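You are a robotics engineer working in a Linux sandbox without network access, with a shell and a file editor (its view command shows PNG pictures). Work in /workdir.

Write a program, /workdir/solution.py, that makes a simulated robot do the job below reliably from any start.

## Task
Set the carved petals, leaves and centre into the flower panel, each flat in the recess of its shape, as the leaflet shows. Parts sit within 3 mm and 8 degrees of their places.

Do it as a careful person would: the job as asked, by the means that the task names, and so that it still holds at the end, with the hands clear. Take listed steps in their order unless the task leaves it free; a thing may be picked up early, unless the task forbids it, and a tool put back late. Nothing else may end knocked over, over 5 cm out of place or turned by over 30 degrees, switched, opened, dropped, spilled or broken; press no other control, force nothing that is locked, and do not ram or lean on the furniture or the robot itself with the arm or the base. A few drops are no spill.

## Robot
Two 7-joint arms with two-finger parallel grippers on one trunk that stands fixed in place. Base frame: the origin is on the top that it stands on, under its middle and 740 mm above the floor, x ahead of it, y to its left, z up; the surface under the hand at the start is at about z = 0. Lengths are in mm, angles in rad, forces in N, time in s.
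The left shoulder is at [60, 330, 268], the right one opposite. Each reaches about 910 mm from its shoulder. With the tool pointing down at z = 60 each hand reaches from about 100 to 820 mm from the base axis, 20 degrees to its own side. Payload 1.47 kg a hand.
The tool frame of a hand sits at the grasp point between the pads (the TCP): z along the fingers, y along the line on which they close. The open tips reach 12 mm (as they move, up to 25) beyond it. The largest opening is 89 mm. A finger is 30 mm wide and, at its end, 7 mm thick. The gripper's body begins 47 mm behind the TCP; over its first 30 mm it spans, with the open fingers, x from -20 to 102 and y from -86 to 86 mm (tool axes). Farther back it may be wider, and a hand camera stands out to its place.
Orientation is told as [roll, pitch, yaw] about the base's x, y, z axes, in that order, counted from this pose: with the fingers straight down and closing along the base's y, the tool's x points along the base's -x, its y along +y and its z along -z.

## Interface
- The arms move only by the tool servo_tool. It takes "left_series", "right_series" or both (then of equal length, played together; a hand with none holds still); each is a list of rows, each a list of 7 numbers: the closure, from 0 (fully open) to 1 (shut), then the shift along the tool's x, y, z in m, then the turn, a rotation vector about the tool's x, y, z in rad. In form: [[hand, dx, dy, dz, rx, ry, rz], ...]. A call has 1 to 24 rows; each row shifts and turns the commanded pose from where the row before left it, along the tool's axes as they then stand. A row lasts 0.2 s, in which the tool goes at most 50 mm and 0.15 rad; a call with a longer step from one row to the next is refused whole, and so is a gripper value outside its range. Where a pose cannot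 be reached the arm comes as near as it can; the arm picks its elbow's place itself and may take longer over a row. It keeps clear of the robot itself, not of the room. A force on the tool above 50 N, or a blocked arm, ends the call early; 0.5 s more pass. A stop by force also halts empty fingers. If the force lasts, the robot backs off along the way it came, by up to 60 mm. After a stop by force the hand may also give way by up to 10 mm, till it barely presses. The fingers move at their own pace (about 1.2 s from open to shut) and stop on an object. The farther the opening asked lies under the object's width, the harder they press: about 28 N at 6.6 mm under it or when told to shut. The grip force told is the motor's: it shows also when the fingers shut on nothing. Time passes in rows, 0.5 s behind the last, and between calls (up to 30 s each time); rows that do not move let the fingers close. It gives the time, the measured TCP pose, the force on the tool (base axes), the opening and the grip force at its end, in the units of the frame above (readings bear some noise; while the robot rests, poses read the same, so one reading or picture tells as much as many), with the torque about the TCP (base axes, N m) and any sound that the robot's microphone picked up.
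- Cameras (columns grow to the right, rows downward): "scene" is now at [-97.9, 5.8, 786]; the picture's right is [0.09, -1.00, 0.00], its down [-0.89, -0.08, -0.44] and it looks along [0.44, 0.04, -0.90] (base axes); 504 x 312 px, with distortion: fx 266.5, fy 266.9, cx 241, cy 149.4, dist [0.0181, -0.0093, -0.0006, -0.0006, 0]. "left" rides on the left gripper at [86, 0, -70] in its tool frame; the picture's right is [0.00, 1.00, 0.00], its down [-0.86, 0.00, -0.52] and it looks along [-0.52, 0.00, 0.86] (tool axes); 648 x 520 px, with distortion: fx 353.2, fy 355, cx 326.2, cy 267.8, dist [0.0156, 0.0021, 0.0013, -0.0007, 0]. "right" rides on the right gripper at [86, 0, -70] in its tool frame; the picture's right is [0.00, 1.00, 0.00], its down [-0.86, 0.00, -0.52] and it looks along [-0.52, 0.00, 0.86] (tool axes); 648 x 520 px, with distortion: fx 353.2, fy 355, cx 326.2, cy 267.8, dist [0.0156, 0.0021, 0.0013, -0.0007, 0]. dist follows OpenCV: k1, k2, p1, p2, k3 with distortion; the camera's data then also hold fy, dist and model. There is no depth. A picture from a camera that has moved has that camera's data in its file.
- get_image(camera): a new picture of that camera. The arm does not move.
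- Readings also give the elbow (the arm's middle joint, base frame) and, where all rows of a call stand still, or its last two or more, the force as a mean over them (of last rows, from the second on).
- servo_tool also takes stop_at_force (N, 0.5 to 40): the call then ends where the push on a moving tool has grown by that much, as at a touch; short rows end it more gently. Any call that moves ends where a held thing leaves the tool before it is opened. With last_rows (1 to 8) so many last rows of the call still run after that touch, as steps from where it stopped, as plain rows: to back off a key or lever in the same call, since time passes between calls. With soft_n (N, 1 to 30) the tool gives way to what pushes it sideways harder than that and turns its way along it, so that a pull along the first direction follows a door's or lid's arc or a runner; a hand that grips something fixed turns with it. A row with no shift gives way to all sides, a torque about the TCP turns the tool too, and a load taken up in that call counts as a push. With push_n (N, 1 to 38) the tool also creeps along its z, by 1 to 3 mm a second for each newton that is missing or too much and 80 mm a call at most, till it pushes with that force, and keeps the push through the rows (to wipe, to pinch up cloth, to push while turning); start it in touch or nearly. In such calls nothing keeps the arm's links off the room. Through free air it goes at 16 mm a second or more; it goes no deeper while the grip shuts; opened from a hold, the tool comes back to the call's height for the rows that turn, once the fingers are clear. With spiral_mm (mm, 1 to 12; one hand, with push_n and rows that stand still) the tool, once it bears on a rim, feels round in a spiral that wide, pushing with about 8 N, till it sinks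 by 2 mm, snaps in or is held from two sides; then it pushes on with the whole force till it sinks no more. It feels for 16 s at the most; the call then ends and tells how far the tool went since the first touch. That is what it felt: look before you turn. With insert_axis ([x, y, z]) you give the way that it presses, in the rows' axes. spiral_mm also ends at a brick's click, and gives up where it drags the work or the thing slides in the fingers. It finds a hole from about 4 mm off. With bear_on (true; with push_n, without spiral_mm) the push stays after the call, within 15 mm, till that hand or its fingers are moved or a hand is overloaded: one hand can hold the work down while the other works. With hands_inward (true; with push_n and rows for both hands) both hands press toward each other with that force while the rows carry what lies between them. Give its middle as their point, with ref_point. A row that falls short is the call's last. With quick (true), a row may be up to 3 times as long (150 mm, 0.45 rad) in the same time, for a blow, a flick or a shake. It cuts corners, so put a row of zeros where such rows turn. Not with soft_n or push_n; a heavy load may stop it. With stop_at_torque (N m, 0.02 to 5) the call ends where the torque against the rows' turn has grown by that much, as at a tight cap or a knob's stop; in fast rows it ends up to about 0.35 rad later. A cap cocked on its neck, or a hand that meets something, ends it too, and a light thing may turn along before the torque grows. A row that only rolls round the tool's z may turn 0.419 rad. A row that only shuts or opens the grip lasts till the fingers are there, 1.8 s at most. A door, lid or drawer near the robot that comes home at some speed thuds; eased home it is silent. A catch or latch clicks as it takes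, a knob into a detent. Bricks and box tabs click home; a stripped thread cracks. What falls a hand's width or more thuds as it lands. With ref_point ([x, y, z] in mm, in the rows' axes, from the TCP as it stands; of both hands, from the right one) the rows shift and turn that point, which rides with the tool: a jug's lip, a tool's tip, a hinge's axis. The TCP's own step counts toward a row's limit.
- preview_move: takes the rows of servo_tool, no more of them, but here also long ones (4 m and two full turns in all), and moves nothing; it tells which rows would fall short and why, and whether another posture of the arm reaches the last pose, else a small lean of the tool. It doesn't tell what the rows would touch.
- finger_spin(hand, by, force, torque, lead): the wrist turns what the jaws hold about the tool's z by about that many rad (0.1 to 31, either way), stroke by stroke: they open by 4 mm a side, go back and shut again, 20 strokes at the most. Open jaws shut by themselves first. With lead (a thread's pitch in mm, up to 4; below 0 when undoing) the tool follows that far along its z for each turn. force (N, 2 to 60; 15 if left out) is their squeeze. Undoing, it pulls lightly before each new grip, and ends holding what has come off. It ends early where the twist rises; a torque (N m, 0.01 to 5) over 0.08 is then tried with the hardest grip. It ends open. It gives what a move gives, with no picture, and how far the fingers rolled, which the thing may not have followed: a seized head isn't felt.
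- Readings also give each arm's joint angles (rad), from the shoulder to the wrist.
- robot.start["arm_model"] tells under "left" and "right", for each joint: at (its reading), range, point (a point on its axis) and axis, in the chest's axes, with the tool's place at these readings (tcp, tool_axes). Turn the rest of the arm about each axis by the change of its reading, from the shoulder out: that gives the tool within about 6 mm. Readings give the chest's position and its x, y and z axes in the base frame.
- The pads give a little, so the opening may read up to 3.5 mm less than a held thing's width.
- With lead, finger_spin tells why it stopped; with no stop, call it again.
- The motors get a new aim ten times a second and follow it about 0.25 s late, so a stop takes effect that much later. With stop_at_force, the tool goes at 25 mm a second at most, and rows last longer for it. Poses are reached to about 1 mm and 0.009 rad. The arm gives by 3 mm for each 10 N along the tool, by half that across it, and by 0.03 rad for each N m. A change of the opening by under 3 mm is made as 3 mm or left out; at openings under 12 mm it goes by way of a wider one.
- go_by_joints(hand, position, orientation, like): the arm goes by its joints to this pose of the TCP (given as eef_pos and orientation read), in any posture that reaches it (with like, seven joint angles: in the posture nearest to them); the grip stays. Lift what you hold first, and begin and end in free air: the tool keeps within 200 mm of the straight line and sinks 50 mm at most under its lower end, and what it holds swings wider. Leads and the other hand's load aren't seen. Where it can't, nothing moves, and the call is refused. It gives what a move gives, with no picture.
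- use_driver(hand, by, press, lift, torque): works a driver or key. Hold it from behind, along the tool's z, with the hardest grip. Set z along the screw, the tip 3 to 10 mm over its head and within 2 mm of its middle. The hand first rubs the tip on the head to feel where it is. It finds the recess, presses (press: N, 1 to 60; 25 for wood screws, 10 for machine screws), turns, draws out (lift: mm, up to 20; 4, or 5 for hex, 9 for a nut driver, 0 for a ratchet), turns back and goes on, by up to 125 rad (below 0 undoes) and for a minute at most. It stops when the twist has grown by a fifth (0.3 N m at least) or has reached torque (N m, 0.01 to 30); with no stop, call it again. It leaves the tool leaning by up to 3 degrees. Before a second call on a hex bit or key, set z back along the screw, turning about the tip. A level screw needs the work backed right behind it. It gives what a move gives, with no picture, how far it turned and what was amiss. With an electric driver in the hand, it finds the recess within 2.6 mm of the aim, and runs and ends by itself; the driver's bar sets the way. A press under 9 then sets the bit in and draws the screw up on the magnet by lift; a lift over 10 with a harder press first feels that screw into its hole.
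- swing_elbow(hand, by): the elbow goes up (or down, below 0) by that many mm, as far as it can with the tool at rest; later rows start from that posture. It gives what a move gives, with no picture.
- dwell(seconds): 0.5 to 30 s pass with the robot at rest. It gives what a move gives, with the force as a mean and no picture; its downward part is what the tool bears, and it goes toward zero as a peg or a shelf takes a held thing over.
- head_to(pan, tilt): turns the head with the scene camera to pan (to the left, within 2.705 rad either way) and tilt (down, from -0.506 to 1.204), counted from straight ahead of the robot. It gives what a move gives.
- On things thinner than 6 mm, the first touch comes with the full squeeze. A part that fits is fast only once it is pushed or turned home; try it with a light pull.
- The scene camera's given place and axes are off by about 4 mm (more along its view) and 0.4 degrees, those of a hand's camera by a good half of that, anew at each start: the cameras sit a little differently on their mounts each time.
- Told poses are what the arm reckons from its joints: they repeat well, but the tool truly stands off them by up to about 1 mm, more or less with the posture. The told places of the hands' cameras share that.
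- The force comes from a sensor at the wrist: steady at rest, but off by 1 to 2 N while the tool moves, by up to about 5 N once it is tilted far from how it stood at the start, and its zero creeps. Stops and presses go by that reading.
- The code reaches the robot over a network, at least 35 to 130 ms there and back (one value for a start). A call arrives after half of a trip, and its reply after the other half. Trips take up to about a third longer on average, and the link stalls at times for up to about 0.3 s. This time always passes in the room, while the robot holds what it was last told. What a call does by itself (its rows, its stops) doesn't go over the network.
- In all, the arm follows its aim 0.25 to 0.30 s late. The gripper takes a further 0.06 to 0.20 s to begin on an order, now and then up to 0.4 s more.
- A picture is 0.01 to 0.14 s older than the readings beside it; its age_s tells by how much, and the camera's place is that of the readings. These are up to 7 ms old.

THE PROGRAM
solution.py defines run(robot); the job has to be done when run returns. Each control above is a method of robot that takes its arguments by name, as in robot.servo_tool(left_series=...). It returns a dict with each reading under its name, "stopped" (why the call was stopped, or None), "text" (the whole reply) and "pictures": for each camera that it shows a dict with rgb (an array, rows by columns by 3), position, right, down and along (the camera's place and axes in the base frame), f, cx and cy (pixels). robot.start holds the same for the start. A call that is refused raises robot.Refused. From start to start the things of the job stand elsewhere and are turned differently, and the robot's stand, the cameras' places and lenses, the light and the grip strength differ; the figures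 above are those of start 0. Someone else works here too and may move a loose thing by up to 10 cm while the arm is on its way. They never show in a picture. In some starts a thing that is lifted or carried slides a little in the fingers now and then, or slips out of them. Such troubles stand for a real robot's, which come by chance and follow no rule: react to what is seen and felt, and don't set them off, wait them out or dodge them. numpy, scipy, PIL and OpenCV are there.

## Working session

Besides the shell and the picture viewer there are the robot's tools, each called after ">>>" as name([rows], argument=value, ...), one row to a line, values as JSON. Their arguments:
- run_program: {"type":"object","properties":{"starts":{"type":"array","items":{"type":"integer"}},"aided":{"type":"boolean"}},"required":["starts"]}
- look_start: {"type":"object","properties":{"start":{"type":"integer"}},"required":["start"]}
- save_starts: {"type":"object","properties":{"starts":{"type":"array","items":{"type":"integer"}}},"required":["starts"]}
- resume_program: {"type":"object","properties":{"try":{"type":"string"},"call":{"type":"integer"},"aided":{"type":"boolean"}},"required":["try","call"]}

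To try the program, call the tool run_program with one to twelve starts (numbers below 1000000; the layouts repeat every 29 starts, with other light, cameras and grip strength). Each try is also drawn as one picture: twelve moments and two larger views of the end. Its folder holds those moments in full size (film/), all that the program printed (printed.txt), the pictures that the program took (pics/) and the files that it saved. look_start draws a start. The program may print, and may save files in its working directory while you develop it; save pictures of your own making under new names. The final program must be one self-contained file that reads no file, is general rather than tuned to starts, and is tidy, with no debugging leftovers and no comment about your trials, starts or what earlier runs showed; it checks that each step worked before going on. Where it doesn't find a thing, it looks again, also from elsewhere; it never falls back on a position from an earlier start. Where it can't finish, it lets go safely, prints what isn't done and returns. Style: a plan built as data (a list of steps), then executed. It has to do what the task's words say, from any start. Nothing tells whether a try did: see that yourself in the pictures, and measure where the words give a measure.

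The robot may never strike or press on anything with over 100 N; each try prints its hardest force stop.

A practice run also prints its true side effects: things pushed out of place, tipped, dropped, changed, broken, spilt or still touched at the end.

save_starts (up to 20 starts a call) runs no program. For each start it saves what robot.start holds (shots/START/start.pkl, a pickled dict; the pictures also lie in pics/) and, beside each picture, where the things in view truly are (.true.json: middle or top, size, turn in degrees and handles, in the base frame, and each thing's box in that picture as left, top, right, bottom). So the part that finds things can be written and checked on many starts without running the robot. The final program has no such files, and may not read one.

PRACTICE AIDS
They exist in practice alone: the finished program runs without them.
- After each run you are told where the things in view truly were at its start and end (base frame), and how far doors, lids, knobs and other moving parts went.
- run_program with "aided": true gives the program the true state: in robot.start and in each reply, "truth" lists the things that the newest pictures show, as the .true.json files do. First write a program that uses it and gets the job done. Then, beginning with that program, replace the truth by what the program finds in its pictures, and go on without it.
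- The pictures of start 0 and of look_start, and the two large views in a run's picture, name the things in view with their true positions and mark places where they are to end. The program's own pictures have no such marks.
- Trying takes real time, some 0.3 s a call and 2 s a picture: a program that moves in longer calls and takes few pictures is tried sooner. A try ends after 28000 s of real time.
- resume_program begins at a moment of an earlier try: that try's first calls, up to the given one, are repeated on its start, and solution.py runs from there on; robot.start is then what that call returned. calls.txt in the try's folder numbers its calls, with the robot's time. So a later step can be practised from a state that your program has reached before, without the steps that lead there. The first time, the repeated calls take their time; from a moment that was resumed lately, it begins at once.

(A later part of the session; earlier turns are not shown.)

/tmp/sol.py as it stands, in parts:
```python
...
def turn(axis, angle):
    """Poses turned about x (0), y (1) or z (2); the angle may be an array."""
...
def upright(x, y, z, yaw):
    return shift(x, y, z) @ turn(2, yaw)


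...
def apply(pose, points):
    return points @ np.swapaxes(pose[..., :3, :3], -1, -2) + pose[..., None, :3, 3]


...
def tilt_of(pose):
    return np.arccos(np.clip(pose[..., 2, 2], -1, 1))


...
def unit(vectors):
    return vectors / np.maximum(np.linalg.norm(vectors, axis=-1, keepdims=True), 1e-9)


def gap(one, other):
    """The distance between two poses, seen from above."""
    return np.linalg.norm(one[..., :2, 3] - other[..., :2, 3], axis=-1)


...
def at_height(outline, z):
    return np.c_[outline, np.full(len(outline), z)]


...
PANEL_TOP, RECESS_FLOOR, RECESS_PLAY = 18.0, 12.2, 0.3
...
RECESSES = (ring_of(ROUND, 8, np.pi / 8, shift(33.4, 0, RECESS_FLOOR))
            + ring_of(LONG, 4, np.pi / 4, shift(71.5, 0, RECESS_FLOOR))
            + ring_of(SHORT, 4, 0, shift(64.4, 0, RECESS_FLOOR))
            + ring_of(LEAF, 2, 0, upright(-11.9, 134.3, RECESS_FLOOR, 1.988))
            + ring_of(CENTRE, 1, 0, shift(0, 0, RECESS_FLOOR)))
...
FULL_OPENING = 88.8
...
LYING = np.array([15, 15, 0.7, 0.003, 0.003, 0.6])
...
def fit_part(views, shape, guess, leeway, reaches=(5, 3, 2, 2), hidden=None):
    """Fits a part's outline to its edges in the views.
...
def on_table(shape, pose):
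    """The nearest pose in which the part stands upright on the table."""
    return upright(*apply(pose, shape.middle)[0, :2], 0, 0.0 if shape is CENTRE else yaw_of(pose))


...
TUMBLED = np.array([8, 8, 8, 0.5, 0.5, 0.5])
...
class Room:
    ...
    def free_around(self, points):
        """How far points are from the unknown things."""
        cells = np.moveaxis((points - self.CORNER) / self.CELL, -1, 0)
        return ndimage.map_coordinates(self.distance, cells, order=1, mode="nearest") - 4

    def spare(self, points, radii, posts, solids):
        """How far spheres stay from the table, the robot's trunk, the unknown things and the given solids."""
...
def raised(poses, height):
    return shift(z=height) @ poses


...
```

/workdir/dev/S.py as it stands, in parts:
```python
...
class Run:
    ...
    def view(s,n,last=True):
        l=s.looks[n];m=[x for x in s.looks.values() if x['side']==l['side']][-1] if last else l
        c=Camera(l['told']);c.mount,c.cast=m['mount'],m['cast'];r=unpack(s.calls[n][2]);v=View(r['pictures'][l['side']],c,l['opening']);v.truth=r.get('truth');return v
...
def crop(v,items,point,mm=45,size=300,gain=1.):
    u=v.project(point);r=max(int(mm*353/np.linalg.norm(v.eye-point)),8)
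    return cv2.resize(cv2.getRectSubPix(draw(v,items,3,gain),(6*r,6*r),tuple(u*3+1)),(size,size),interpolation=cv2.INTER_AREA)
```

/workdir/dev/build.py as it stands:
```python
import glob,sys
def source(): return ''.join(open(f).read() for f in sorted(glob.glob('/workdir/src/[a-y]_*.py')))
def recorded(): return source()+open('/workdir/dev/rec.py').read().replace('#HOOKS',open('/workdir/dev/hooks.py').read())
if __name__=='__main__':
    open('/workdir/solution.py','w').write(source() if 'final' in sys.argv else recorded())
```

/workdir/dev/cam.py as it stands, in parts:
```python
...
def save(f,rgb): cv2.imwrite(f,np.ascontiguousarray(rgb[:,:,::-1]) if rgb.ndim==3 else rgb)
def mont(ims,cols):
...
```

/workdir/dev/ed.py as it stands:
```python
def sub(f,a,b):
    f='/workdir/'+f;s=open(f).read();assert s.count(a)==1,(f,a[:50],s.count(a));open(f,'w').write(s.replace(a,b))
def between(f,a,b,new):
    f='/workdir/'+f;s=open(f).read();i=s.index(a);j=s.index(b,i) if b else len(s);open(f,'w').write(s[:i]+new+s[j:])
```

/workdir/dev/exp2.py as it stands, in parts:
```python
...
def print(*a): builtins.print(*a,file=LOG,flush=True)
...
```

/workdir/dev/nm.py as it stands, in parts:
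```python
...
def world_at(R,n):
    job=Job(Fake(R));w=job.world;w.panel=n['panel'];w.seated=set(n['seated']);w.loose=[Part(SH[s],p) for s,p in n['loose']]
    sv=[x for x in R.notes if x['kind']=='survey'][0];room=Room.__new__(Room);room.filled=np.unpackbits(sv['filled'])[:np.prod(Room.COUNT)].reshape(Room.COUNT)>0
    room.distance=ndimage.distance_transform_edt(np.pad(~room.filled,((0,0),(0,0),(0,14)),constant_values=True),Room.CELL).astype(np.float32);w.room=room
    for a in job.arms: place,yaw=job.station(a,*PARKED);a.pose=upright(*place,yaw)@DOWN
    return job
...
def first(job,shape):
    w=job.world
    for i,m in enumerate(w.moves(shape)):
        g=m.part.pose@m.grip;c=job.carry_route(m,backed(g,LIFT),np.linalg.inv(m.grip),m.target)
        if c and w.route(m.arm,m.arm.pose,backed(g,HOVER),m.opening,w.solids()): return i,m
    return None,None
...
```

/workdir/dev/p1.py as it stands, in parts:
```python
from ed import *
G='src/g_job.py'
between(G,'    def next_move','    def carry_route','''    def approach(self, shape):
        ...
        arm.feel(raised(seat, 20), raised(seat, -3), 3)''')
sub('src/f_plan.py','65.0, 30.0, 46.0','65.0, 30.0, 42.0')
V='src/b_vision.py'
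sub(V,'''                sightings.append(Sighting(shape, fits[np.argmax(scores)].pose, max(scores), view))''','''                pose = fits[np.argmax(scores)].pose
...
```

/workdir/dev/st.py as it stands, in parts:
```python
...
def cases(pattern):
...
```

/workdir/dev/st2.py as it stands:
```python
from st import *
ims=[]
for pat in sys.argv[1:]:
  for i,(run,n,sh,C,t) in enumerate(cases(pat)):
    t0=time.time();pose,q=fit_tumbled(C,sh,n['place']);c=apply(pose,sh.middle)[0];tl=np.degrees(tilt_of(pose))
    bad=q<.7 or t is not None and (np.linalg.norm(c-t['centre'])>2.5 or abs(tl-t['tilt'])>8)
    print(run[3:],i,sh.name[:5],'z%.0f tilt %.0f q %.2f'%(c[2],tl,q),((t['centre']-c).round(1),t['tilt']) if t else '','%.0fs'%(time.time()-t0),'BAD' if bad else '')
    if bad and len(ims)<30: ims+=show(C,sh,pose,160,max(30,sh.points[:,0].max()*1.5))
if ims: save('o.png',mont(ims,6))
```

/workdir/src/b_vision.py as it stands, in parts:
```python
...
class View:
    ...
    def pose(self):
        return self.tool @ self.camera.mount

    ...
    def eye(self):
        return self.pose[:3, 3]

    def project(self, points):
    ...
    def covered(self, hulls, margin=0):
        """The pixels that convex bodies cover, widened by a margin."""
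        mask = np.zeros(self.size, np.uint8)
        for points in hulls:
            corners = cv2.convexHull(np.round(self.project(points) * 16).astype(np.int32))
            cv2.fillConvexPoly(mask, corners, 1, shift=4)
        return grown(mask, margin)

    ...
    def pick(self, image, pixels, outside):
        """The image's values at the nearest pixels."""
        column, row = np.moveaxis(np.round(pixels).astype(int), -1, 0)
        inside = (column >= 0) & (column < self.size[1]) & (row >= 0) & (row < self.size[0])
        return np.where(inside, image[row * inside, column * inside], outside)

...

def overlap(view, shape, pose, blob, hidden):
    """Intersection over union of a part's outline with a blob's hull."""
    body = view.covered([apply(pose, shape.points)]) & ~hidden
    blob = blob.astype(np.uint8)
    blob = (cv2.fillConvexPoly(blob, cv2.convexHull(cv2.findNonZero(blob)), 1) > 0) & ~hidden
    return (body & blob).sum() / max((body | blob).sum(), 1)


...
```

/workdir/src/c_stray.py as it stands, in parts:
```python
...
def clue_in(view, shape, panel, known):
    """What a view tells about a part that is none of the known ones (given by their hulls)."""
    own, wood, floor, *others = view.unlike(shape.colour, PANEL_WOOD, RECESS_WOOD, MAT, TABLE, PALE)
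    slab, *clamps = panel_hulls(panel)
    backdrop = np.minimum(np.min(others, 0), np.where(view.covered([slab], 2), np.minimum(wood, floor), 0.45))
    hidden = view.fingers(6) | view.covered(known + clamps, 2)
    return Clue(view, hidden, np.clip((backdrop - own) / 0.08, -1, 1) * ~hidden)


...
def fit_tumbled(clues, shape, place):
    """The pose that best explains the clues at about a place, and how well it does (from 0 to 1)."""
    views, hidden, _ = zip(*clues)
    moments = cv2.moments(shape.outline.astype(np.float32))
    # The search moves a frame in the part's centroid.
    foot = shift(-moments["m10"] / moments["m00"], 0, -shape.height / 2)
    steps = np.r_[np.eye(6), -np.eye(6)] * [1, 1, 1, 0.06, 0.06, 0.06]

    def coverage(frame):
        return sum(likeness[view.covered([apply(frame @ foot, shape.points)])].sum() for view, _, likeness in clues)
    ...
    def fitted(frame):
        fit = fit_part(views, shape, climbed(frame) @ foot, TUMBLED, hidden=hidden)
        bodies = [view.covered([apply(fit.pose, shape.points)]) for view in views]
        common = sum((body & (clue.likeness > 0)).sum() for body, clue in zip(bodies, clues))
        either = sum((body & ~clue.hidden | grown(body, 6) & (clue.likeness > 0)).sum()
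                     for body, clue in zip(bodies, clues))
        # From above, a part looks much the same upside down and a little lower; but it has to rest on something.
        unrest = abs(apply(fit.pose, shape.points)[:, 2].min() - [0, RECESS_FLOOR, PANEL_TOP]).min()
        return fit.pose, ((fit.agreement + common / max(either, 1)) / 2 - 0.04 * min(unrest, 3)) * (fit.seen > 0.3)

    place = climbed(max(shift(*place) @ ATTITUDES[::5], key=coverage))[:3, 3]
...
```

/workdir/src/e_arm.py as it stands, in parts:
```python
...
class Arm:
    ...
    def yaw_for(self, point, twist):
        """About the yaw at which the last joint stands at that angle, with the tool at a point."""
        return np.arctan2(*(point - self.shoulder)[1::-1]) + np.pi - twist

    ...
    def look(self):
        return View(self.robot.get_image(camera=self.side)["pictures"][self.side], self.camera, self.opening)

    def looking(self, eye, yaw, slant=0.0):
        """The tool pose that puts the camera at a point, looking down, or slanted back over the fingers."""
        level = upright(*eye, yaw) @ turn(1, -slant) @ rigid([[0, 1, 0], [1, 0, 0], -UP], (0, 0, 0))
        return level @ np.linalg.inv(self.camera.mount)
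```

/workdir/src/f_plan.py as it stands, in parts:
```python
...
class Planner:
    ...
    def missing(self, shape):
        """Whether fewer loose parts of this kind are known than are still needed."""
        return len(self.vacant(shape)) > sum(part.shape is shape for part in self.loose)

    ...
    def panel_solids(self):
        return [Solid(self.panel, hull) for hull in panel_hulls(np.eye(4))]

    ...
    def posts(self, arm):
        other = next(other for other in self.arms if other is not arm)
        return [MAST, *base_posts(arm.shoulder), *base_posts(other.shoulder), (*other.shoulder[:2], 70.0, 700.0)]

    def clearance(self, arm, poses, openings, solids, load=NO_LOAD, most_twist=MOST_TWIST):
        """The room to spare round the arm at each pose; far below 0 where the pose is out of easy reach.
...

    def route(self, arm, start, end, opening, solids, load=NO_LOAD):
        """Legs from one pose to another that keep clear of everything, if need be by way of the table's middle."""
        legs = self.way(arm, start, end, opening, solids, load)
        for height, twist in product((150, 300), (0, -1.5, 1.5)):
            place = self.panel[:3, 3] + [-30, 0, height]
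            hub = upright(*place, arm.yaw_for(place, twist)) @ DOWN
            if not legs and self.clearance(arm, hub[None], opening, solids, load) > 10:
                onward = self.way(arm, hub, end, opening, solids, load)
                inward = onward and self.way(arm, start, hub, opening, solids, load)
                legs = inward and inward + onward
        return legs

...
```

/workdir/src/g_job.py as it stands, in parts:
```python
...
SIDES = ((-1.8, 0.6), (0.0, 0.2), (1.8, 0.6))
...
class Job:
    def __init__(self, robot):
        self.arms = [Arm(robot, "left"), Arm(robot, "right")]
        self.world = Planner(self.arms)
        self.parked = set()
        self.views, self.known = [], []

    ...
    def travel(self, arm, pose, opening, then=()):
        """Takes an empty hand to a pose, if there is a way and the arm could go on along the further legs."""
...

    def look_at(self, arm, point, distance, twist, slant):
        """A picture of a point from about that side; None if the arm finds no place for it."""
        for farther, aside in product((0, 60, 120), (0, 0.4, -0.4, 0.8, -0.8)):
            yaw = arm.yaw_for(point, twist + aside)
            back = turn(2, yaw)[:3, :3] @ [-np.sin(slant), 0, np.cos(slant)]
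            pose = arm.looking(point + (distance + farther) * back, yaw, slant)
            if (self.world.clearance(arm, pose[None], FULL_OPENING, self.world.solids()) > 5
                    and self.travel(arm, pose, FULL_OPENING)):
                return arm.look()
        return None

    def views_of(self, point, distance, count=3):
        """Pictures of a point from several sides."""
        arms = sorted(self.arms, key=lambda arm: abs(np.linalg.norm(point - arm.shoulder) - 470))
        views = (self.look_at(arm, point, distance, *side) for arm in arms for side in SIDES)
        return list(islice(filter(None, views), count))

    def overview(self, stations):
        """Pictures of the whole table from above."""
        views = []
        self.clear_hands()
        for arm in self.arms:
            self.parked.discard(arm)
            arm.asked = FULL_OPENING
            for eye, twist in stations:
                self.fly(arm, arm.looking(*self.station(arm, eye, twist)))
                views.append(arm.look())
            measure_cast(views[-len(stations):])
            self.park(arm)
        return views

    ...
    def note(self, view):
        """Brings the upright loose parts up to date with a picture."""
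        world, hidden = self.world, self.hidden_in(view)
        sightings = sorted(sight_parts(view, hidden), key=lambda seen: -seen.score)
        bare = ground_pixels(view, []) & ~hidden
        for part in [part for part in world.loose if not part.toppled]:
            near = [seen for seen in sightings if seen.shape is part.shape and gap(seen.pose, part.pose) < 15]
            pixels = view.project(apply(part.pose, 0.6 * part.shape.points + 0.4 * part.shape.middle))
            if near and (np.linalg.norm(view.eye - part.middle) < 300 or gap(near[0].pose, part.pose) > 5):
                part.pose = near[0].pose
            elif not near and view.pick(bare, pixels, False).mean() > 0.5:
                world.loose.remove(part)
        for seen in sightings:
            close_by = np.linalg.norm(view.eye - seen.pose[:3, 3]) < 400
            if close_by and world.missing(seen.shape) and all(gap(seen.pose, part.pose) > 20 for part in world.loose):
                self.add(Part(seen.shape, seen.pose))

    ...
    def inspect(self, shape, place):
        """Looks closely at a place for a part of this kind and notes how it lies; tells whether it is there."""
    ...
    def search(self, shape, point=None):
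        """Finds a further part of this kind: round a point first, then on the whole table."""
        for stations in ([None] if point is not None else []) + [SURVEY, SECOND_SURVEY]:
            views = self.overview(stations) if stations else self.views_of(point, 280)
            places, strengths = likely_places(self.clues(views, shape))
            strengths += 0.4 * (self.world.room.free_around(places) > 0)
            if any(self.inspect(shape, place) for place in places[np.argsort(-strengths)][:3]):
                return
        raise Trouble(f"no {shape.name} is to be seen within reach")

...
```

```bash
cd /workdir/dev; export OMP_NUM_THREADS=1 OPENBLAS_NUM_THREADS=1; cat > e_.py <<'E'
from ed import *
sub('src/b_vision.py','''def overlap(view''','''def right_end(view, shape, pose, hidden):
    """From -1 to 1: whether the end that faces the camera is carved if it is the top, and plain if it is the foot."""
    facing = unit(view.eye - pose[:3, 3]) @ pose[:3, 2]
    face = np.concatenate([shape.outline * scale for scale in np.linspace(0.1, 0.7, 8)])
    pixels = view.project(apply(pose, at_height(face, shape.height * (facing > 0))))
    if abs(facing) < 0.5 or view.pick(hidden, pixels, True).any():
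        return 0.0
    brightness = np.log(ndimage.map_coordinates(view.rgb[..., 1], pixels.T[::-1], order=1, mode="nearest"))
    # A plain face still shows the grain, which runs along the part.
    grain = np.c_[face[:, 0], np.vander(face[:, 1] / 10, 7)]
    relief = np.std(brightness - grain @ np.linalg.lstsq(grain, brightness, rcond=None)[0])
    return np.sign(facing) * np.clip(2 * np.log(relief / 0.018 + 1e-6), -1, 1)


def overlap(view''')
sub('src/c_stray.py','''        return fit.pose, ((fit.agreement + common / max(either, 1)) / 2 - 0.04 * min(unrest, 3)) * (fit.seen > 0.3)
''','''        ends = np.mean([right_end(view, shape, fit.pose, mask) for view, mask in zip(views, hidden)])
        quality = (fit.agreement + common / max(either, 1)) / 2 - 0.04 * min(unrest, 3) + 0.08 * ends
        return fit.pose, quality * (fit.seen > 0.3)
''')
sub('src/c_stray.py','how well it does (from 0 to 1)','how well it does (about 1 at best)')
sub('src/g_job.py','''            close_by = np.linalg.norm(view.eye - seen.pose[:3, 3]) < 400
            if close_by and world.missing(seen.shape) and all(gap(seen.pose, part.pose) > 20 for part in world.loose):
''','''            if (world.missing(seen.shape) and all(gap(seen.pose, part.pose) > 20 for part in world.loose)
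                    and np.linalg.norm(view.eye - seen.pose[:3, 3]) < 400
                    and right_end(view, seen.shape, seen.pose, hidden) > 0):
''')
between('src/g_job.py','    def look_at(','    def overview(','''    def views_of(self, point, distance, count=3):
        """Pictures of a point from several sides, by the better placed arm first."""
        views = []
        arms = sorted(self.arms, key=lambda arm: abs(np.linalg.norm(point - arm.shoulder) - 470))
        for arm, (twist, slant) in product(arms, SIDES):
            earlier = [view.eye for view in views if view.camera is arm.camera]
            poses = self.world.outlooks(arm, point, distance, twist, slant, earlier)[:12:2]
            if len(views) < count and any(self.travel(arm, pose, FULL_OPENING) for pose in poses):
                views.append(arm.look())
        return views

''')
sub('src/f_plan.py','''    def route(self''','''    def outlooks(self, arm, point, distance, twist, slant, earlier):
        """Tool poses whose camera has a clear sight of a point from about that side, the best first.

        They do not look from the same direction as the earlier eyes did.
        """
        choices = product(np.arange(-8, 8) * np.pi / 8, (0.2, 0.6, 0.9), (0, 60, 130), (0, 0.3, -0.3))
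        asides, slants, farther, off_middle = np.array(list(choices)).T
        yaws, solids = arm.yaw_for(point, twist + asides), self.solids()
        backs = (turn(2, yaws) @ turn(1, -slants))[:, :3, 2]
        poses = arm.looking(point + (distance + farther)[:, None] * backs, yaws, slants + off_middle)
        sights = point + backs[:, None] * np.linspace(50, distance, 10)[:, None]
        usable = ((self.clearance(arm, poses, FULL_OPENING, solids) > 5)
                  & (self.room.spare(sights, 3, self.posts(arm), solids).min(1) > 0)
                  & (backs @ unit(np.reshape(earlier, (-1, 3)) - point).T < np.cos(0.35)).all(1))
        costs = abs(asides) + 2 * abs(slants - slant) + farther / 70 + 2 * abs(off_middle)
        return poses[usable][np.argsort(costs[usable])]

    def route(self''')
sub('src/e_arm.py','upright(*eye, yaw) @ turn(1, -slant)','upright(*eye.T, yaw) @ turn(1, -slant)')
sub('src/g_job.py','''            strengths += 0.4 * (self.world.room.free_around(places) > 0)
''','''            strengths += 0.4 * (self.world.room.free_around(places) > 0)
            for kind, place in self.searched:
                strengths -= 0.2 * (kind is shape) * (np.linalg.norm(places - place, axis=1) < 30)
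''')
sub('src/g_job.py','''            if any(self.inspect(shape, place) for place in places[np.argsort(-strengths)][:3]):
                return
''','''            for place in places[np.argsort(-strengths)][:3]:
                if self.inspect(shape, place):
                    return
                self.searched.append((shape, place))
''')
sub('src/g_job.py','self.views, self.known = [], []','self.views, self.known, self.searched = [], [], []')
E
python e_.py; cat > b12.py <<'E'
from nm import *
R=Run('023_start10');n=[n for n in R.notes if n['kind']=='clues'][-1];job=world_at(R,n);w=job.world
bad=0
for x in range(30,720,75):
  row=''
  for y in range(-600,601,60):
    point=np.array([x,y,10.]);k=0;t=time.time()
    if w.room.spare(point[None],5,w.posts(job.arms[0]),w.panel_solids()[1:])[0]<0: row+=' .';continue
    for arm in job.arms:
      E=[]
      for tw,sl in SIDES:
        P=w.outlooks(arm,point,170,tw,sl,E)
        if len(P): E.append((P[0]@arm.camera.mount)[:3,3])
      k+=len(E)
    row+=' %d'%k
  print(row)
print(time.time()-t)
E
python b12.py; (python st2.py '022*' | grep BAD &  python st2.py '023*' | grep BAD; wait)
```

```text
 3 3 3 3 . . 5 6 6 6 . 6 6 5 6 . . 3 3 3 2
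 3 3 3 4 . . 6 6 6 6 6 6 6 6 6 . . 4 3 3 3
 3 4 4 5 6 6 6 6 6 6 6 6 6 6 6 6 6 5 4 4 3
 3 . . 5 6 6 6 6 6 6 6 6 6 6 6 6 6 6 5 4 4
 1 . . 6 6 6 6 . 6 6 6 6 6 . 6 6 6 6 5 5 3
 3 . 6 5 6 6 6 6 6 6 6 6 6 6 6 6 6 6 5 4 3
 . 3 5 5 6 6 6 6 6 . . 6 6 6 6 6 6 5 5 3 3
 . 3 4 5 5 5 5 . . . . . . . 5 5 5 4 4 3 3
 . 1 2 4 4 4 4 . . . . . . . 4 4 4 4 3 3 3
 . . . . . . . . . . . . . . . . . . . . .
0.0004630088806152344
_start10 2 round z26 tilt 18 q 0.77 (array([ 1.7, -1. , -0.1]), 77) 3s BAD
_start11 16 round z15 tilt 23 q 0.47  4s BAD
_start11 17 round z5 tilt 84 q 0.37  3s BAD
_start12 10 round z13 tilt 90 q 0.77 (array([-1.9,  1.4, -2.5]), 90) 3s BAD
_start12 24 centr z35 tilt 10 q 0.58  3s BAD
_start13 43 round z26 tilt 119 q 0.79 (array([10.4, 27.3, -4.1]), 0) 2s BAD
```

```bash
cd /workdir/dev; export OMP_NUM_THREADS=1 OPENBLAS_NUM_THREADS=1; cat > e_.py <<'E'
from ed import *
sub('src/c_stray.py','- 0.04 * min(unrest, 3) + 0.08 * ends','- 0.04 * min(unrest, 3) + 0.15 * min(ends, 0)')
E
python e_.py;  (python st2.py '022*' | grep BAD &  python st2.py '023*' | grep "BAD\|12 13"; wait)
```

```text
_start11 16 round z15 tilt 23 q 0.39  2s BAD
_start11 17 round z5 tilt 84 q 0.37  2s BAD
_start10 4 round z25 tilt 147 q 0.69 (array([ 0.4, -0.2,  0.2]), 146) 2s BAD
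_start12 10 round z13 tilt 90 q 0.77 (array([-1.9,  1.4, -2.5]), 90) 1s BAD
_start12 13 round z12 tilt 2 q 0.76 (array([-0.3, -0.6, -1.7]), 180) 2s BAD
_start12 24 centr z34 tilt 95 q 0.51  2s BAD
_start13 43 round z26 tilt 119 q 0.77 (array([10.4, 27.3, -4.1]), 0) 2s BAD
```

View /workdir/dev/o.png

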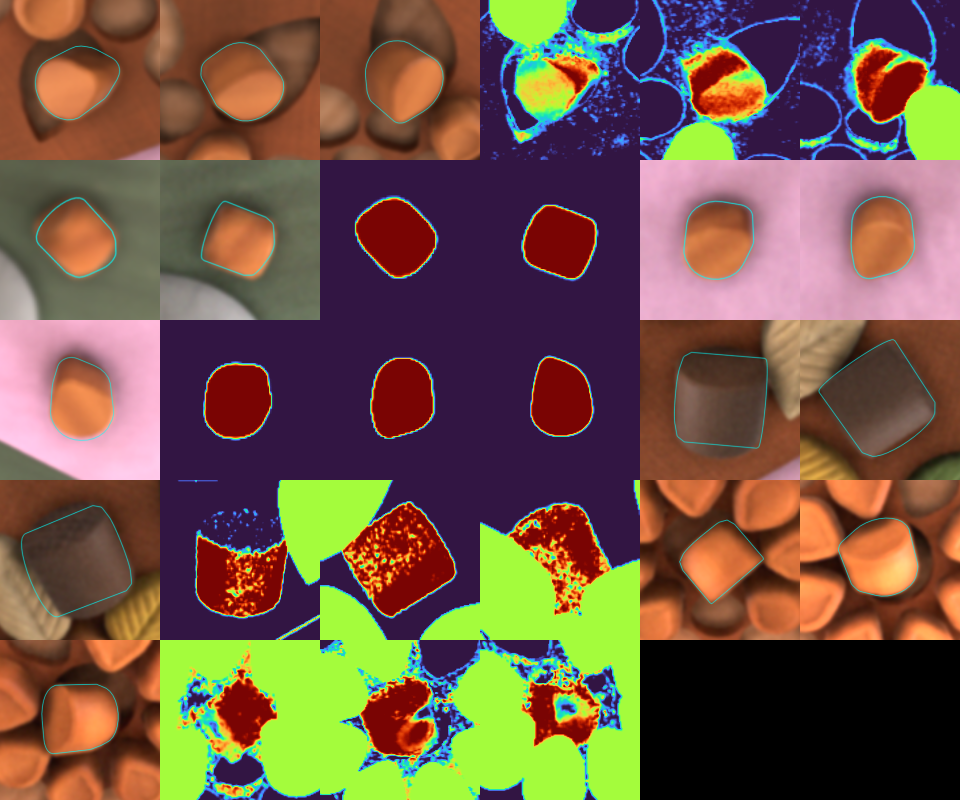

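```bash
cd /workdir/dev; export OMP_NUM_THREADS=1 OPENBLAS_NUM_THREADS=1; cat > b14.py <<'E'
from st import *
ims=[]
for i,(run,n,sh,C,t) in enumerate(cases('023*')):
  if i in (13,):
    V=[c.view for c in C];H=[c.hidden for c in C]
    P=on_table(sh,n['pose'])
    for G in (P,raised(P@turn(0,np.pi),sh.height)):
      for lee in (TUMBLED,LYING):
        f=fit_part(V,sh,G,lee,hidden=H);print(apply(f.pose,sh.middle)[0],apply(f.pose,sh.points)[:,2].min().round(1),np.degrees(tilt_of(f.pose)).round(),'%.2f'%f.agreement,np.round([right_end(v,sh,f.pose,h) for v,h in zip(V,H)],2))
      for v in V:
        face=type('S',(),dict(points=at_height(sh.outline*.7,sh.height*(G is P))))
        ims.append(crop(v,[(sh,f.pose),(face,f.pose)],apply(P,sh.middle)[0],22,260,1.3))
    print(t)
save('o.png',mont(ims,3))
E
python b14.py
```

```text
[ 257.25 -287.45   11.7 ] 1.0 2.0 0.77 [-0.41 -0.59  0.37]
[ 257.29 -287.36   11.55] 1.2 0.0 0.77 [-0.58 -0.63 -0.11]
[ 257.2  -287.33    9.06] -1.4 179.0 0.77 [0.69 1.   1.  ]
[ 257.05 -287.44    9.33] -1.0 180.0 0.80 [0.84 1.   1.  ]
{'name': 'round petal', 'centre': [257.0, -288.0, 10.0], 'size': [26.0, 23.0, 21.0], 'yaw': -122.0, 'tilt': 180, 'foot_top_z': [0.0, 21.0]}
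```

View /workdir/dev/o.png

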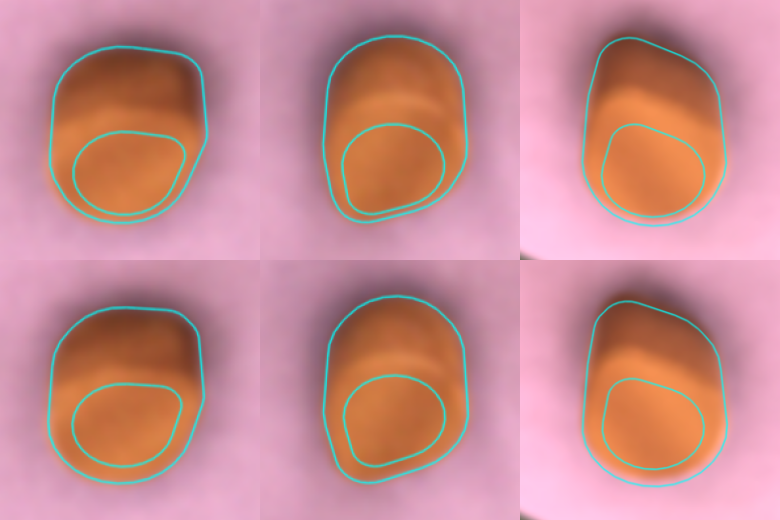

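```bash
cd /workdir/dev; export OMP_NUM_THREADS=1 OPENBLAS_NUM_THREADS=1; cat > e_.py <<'E'
from ed import *
sub('src/c_stray.py','- 0.04 * min(unrest, 3) + 0.15 * min(ends, 0)','- 0.04 * min(unrest, 3) + 0.12 * ends')
sub('src/b_vision.py','''    """From -1 to 1: whether the end that faces the camera is carved if it is the top, and plain if it is the foot."""
''','''    """What the end that faces the camera says for a pose: 1 for a plain foot, -1 for a carved foot or a plain top."""
''')
sub('src/b_vision.py','''    return np.sign(facing) * np.clip(2 * np.log(relief / 0.018 + 1e-6), -1, 1)
''','''    carved = np.clip(2 * np.log(relief / 0.018 + 1e-6), -1, 1)
    return min(carved, 0.0) if facing > 0 else -carved
''')
sub('src/g_job.py','right_end(view, seen.shape, seen.pose, hidden) > 0','right_end(view, seen.shape, seen.pose, hidden) == 0')
sub('src/c_stray.py','''    backdrop = np.minimum(np.min(others, 0), np.where(view.covered([slab], 2), np.minimum(wood, floor), 0.45))
''','''    hollows = [apply(panel @ pose, at_height(kind.outline, PANEL_TOP - RECESS_FLOOR)) for kind, pose in RECESSES]
    possible = [~view.covered([slab], -3), view.covered([slab], 2), view.covered(hollows, 3)]
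    backdrop = np.where(possible, [np.min(others, 0), wood, floor], 0.45).min(0, initial=0.45)
''')
E
python e_.py;  (python st2.py '022*' | grep BAD &  python st2.py '023*' | grep "BAD\|12 13\|12 24"; wait)
```

```text
_start11 16 round z15 tilt 23 q 0.39  3s BAD
_start11 17 round z5 tilt 84 q 0.37  2s BAD
_start12 10 round z13 tilt 90 q 0.77 (array([-1.9,  1.4, -2.5]), 90) 2s BAD
_start12 13 round z9 tilt 178 q 0.86 (array([-0.3, -0.8,  1.2]), 180) 3s 
_start12 24 centr z35 tilt 89 q 0.96  2s 
_start13 43 round z26 tilt 119 q 0.78 (array([10.4, 27.3, -4.1]), 0) 2s BAD
```

```bash
cd /workdir/dev; python build.py
```

```text
(no output)
```

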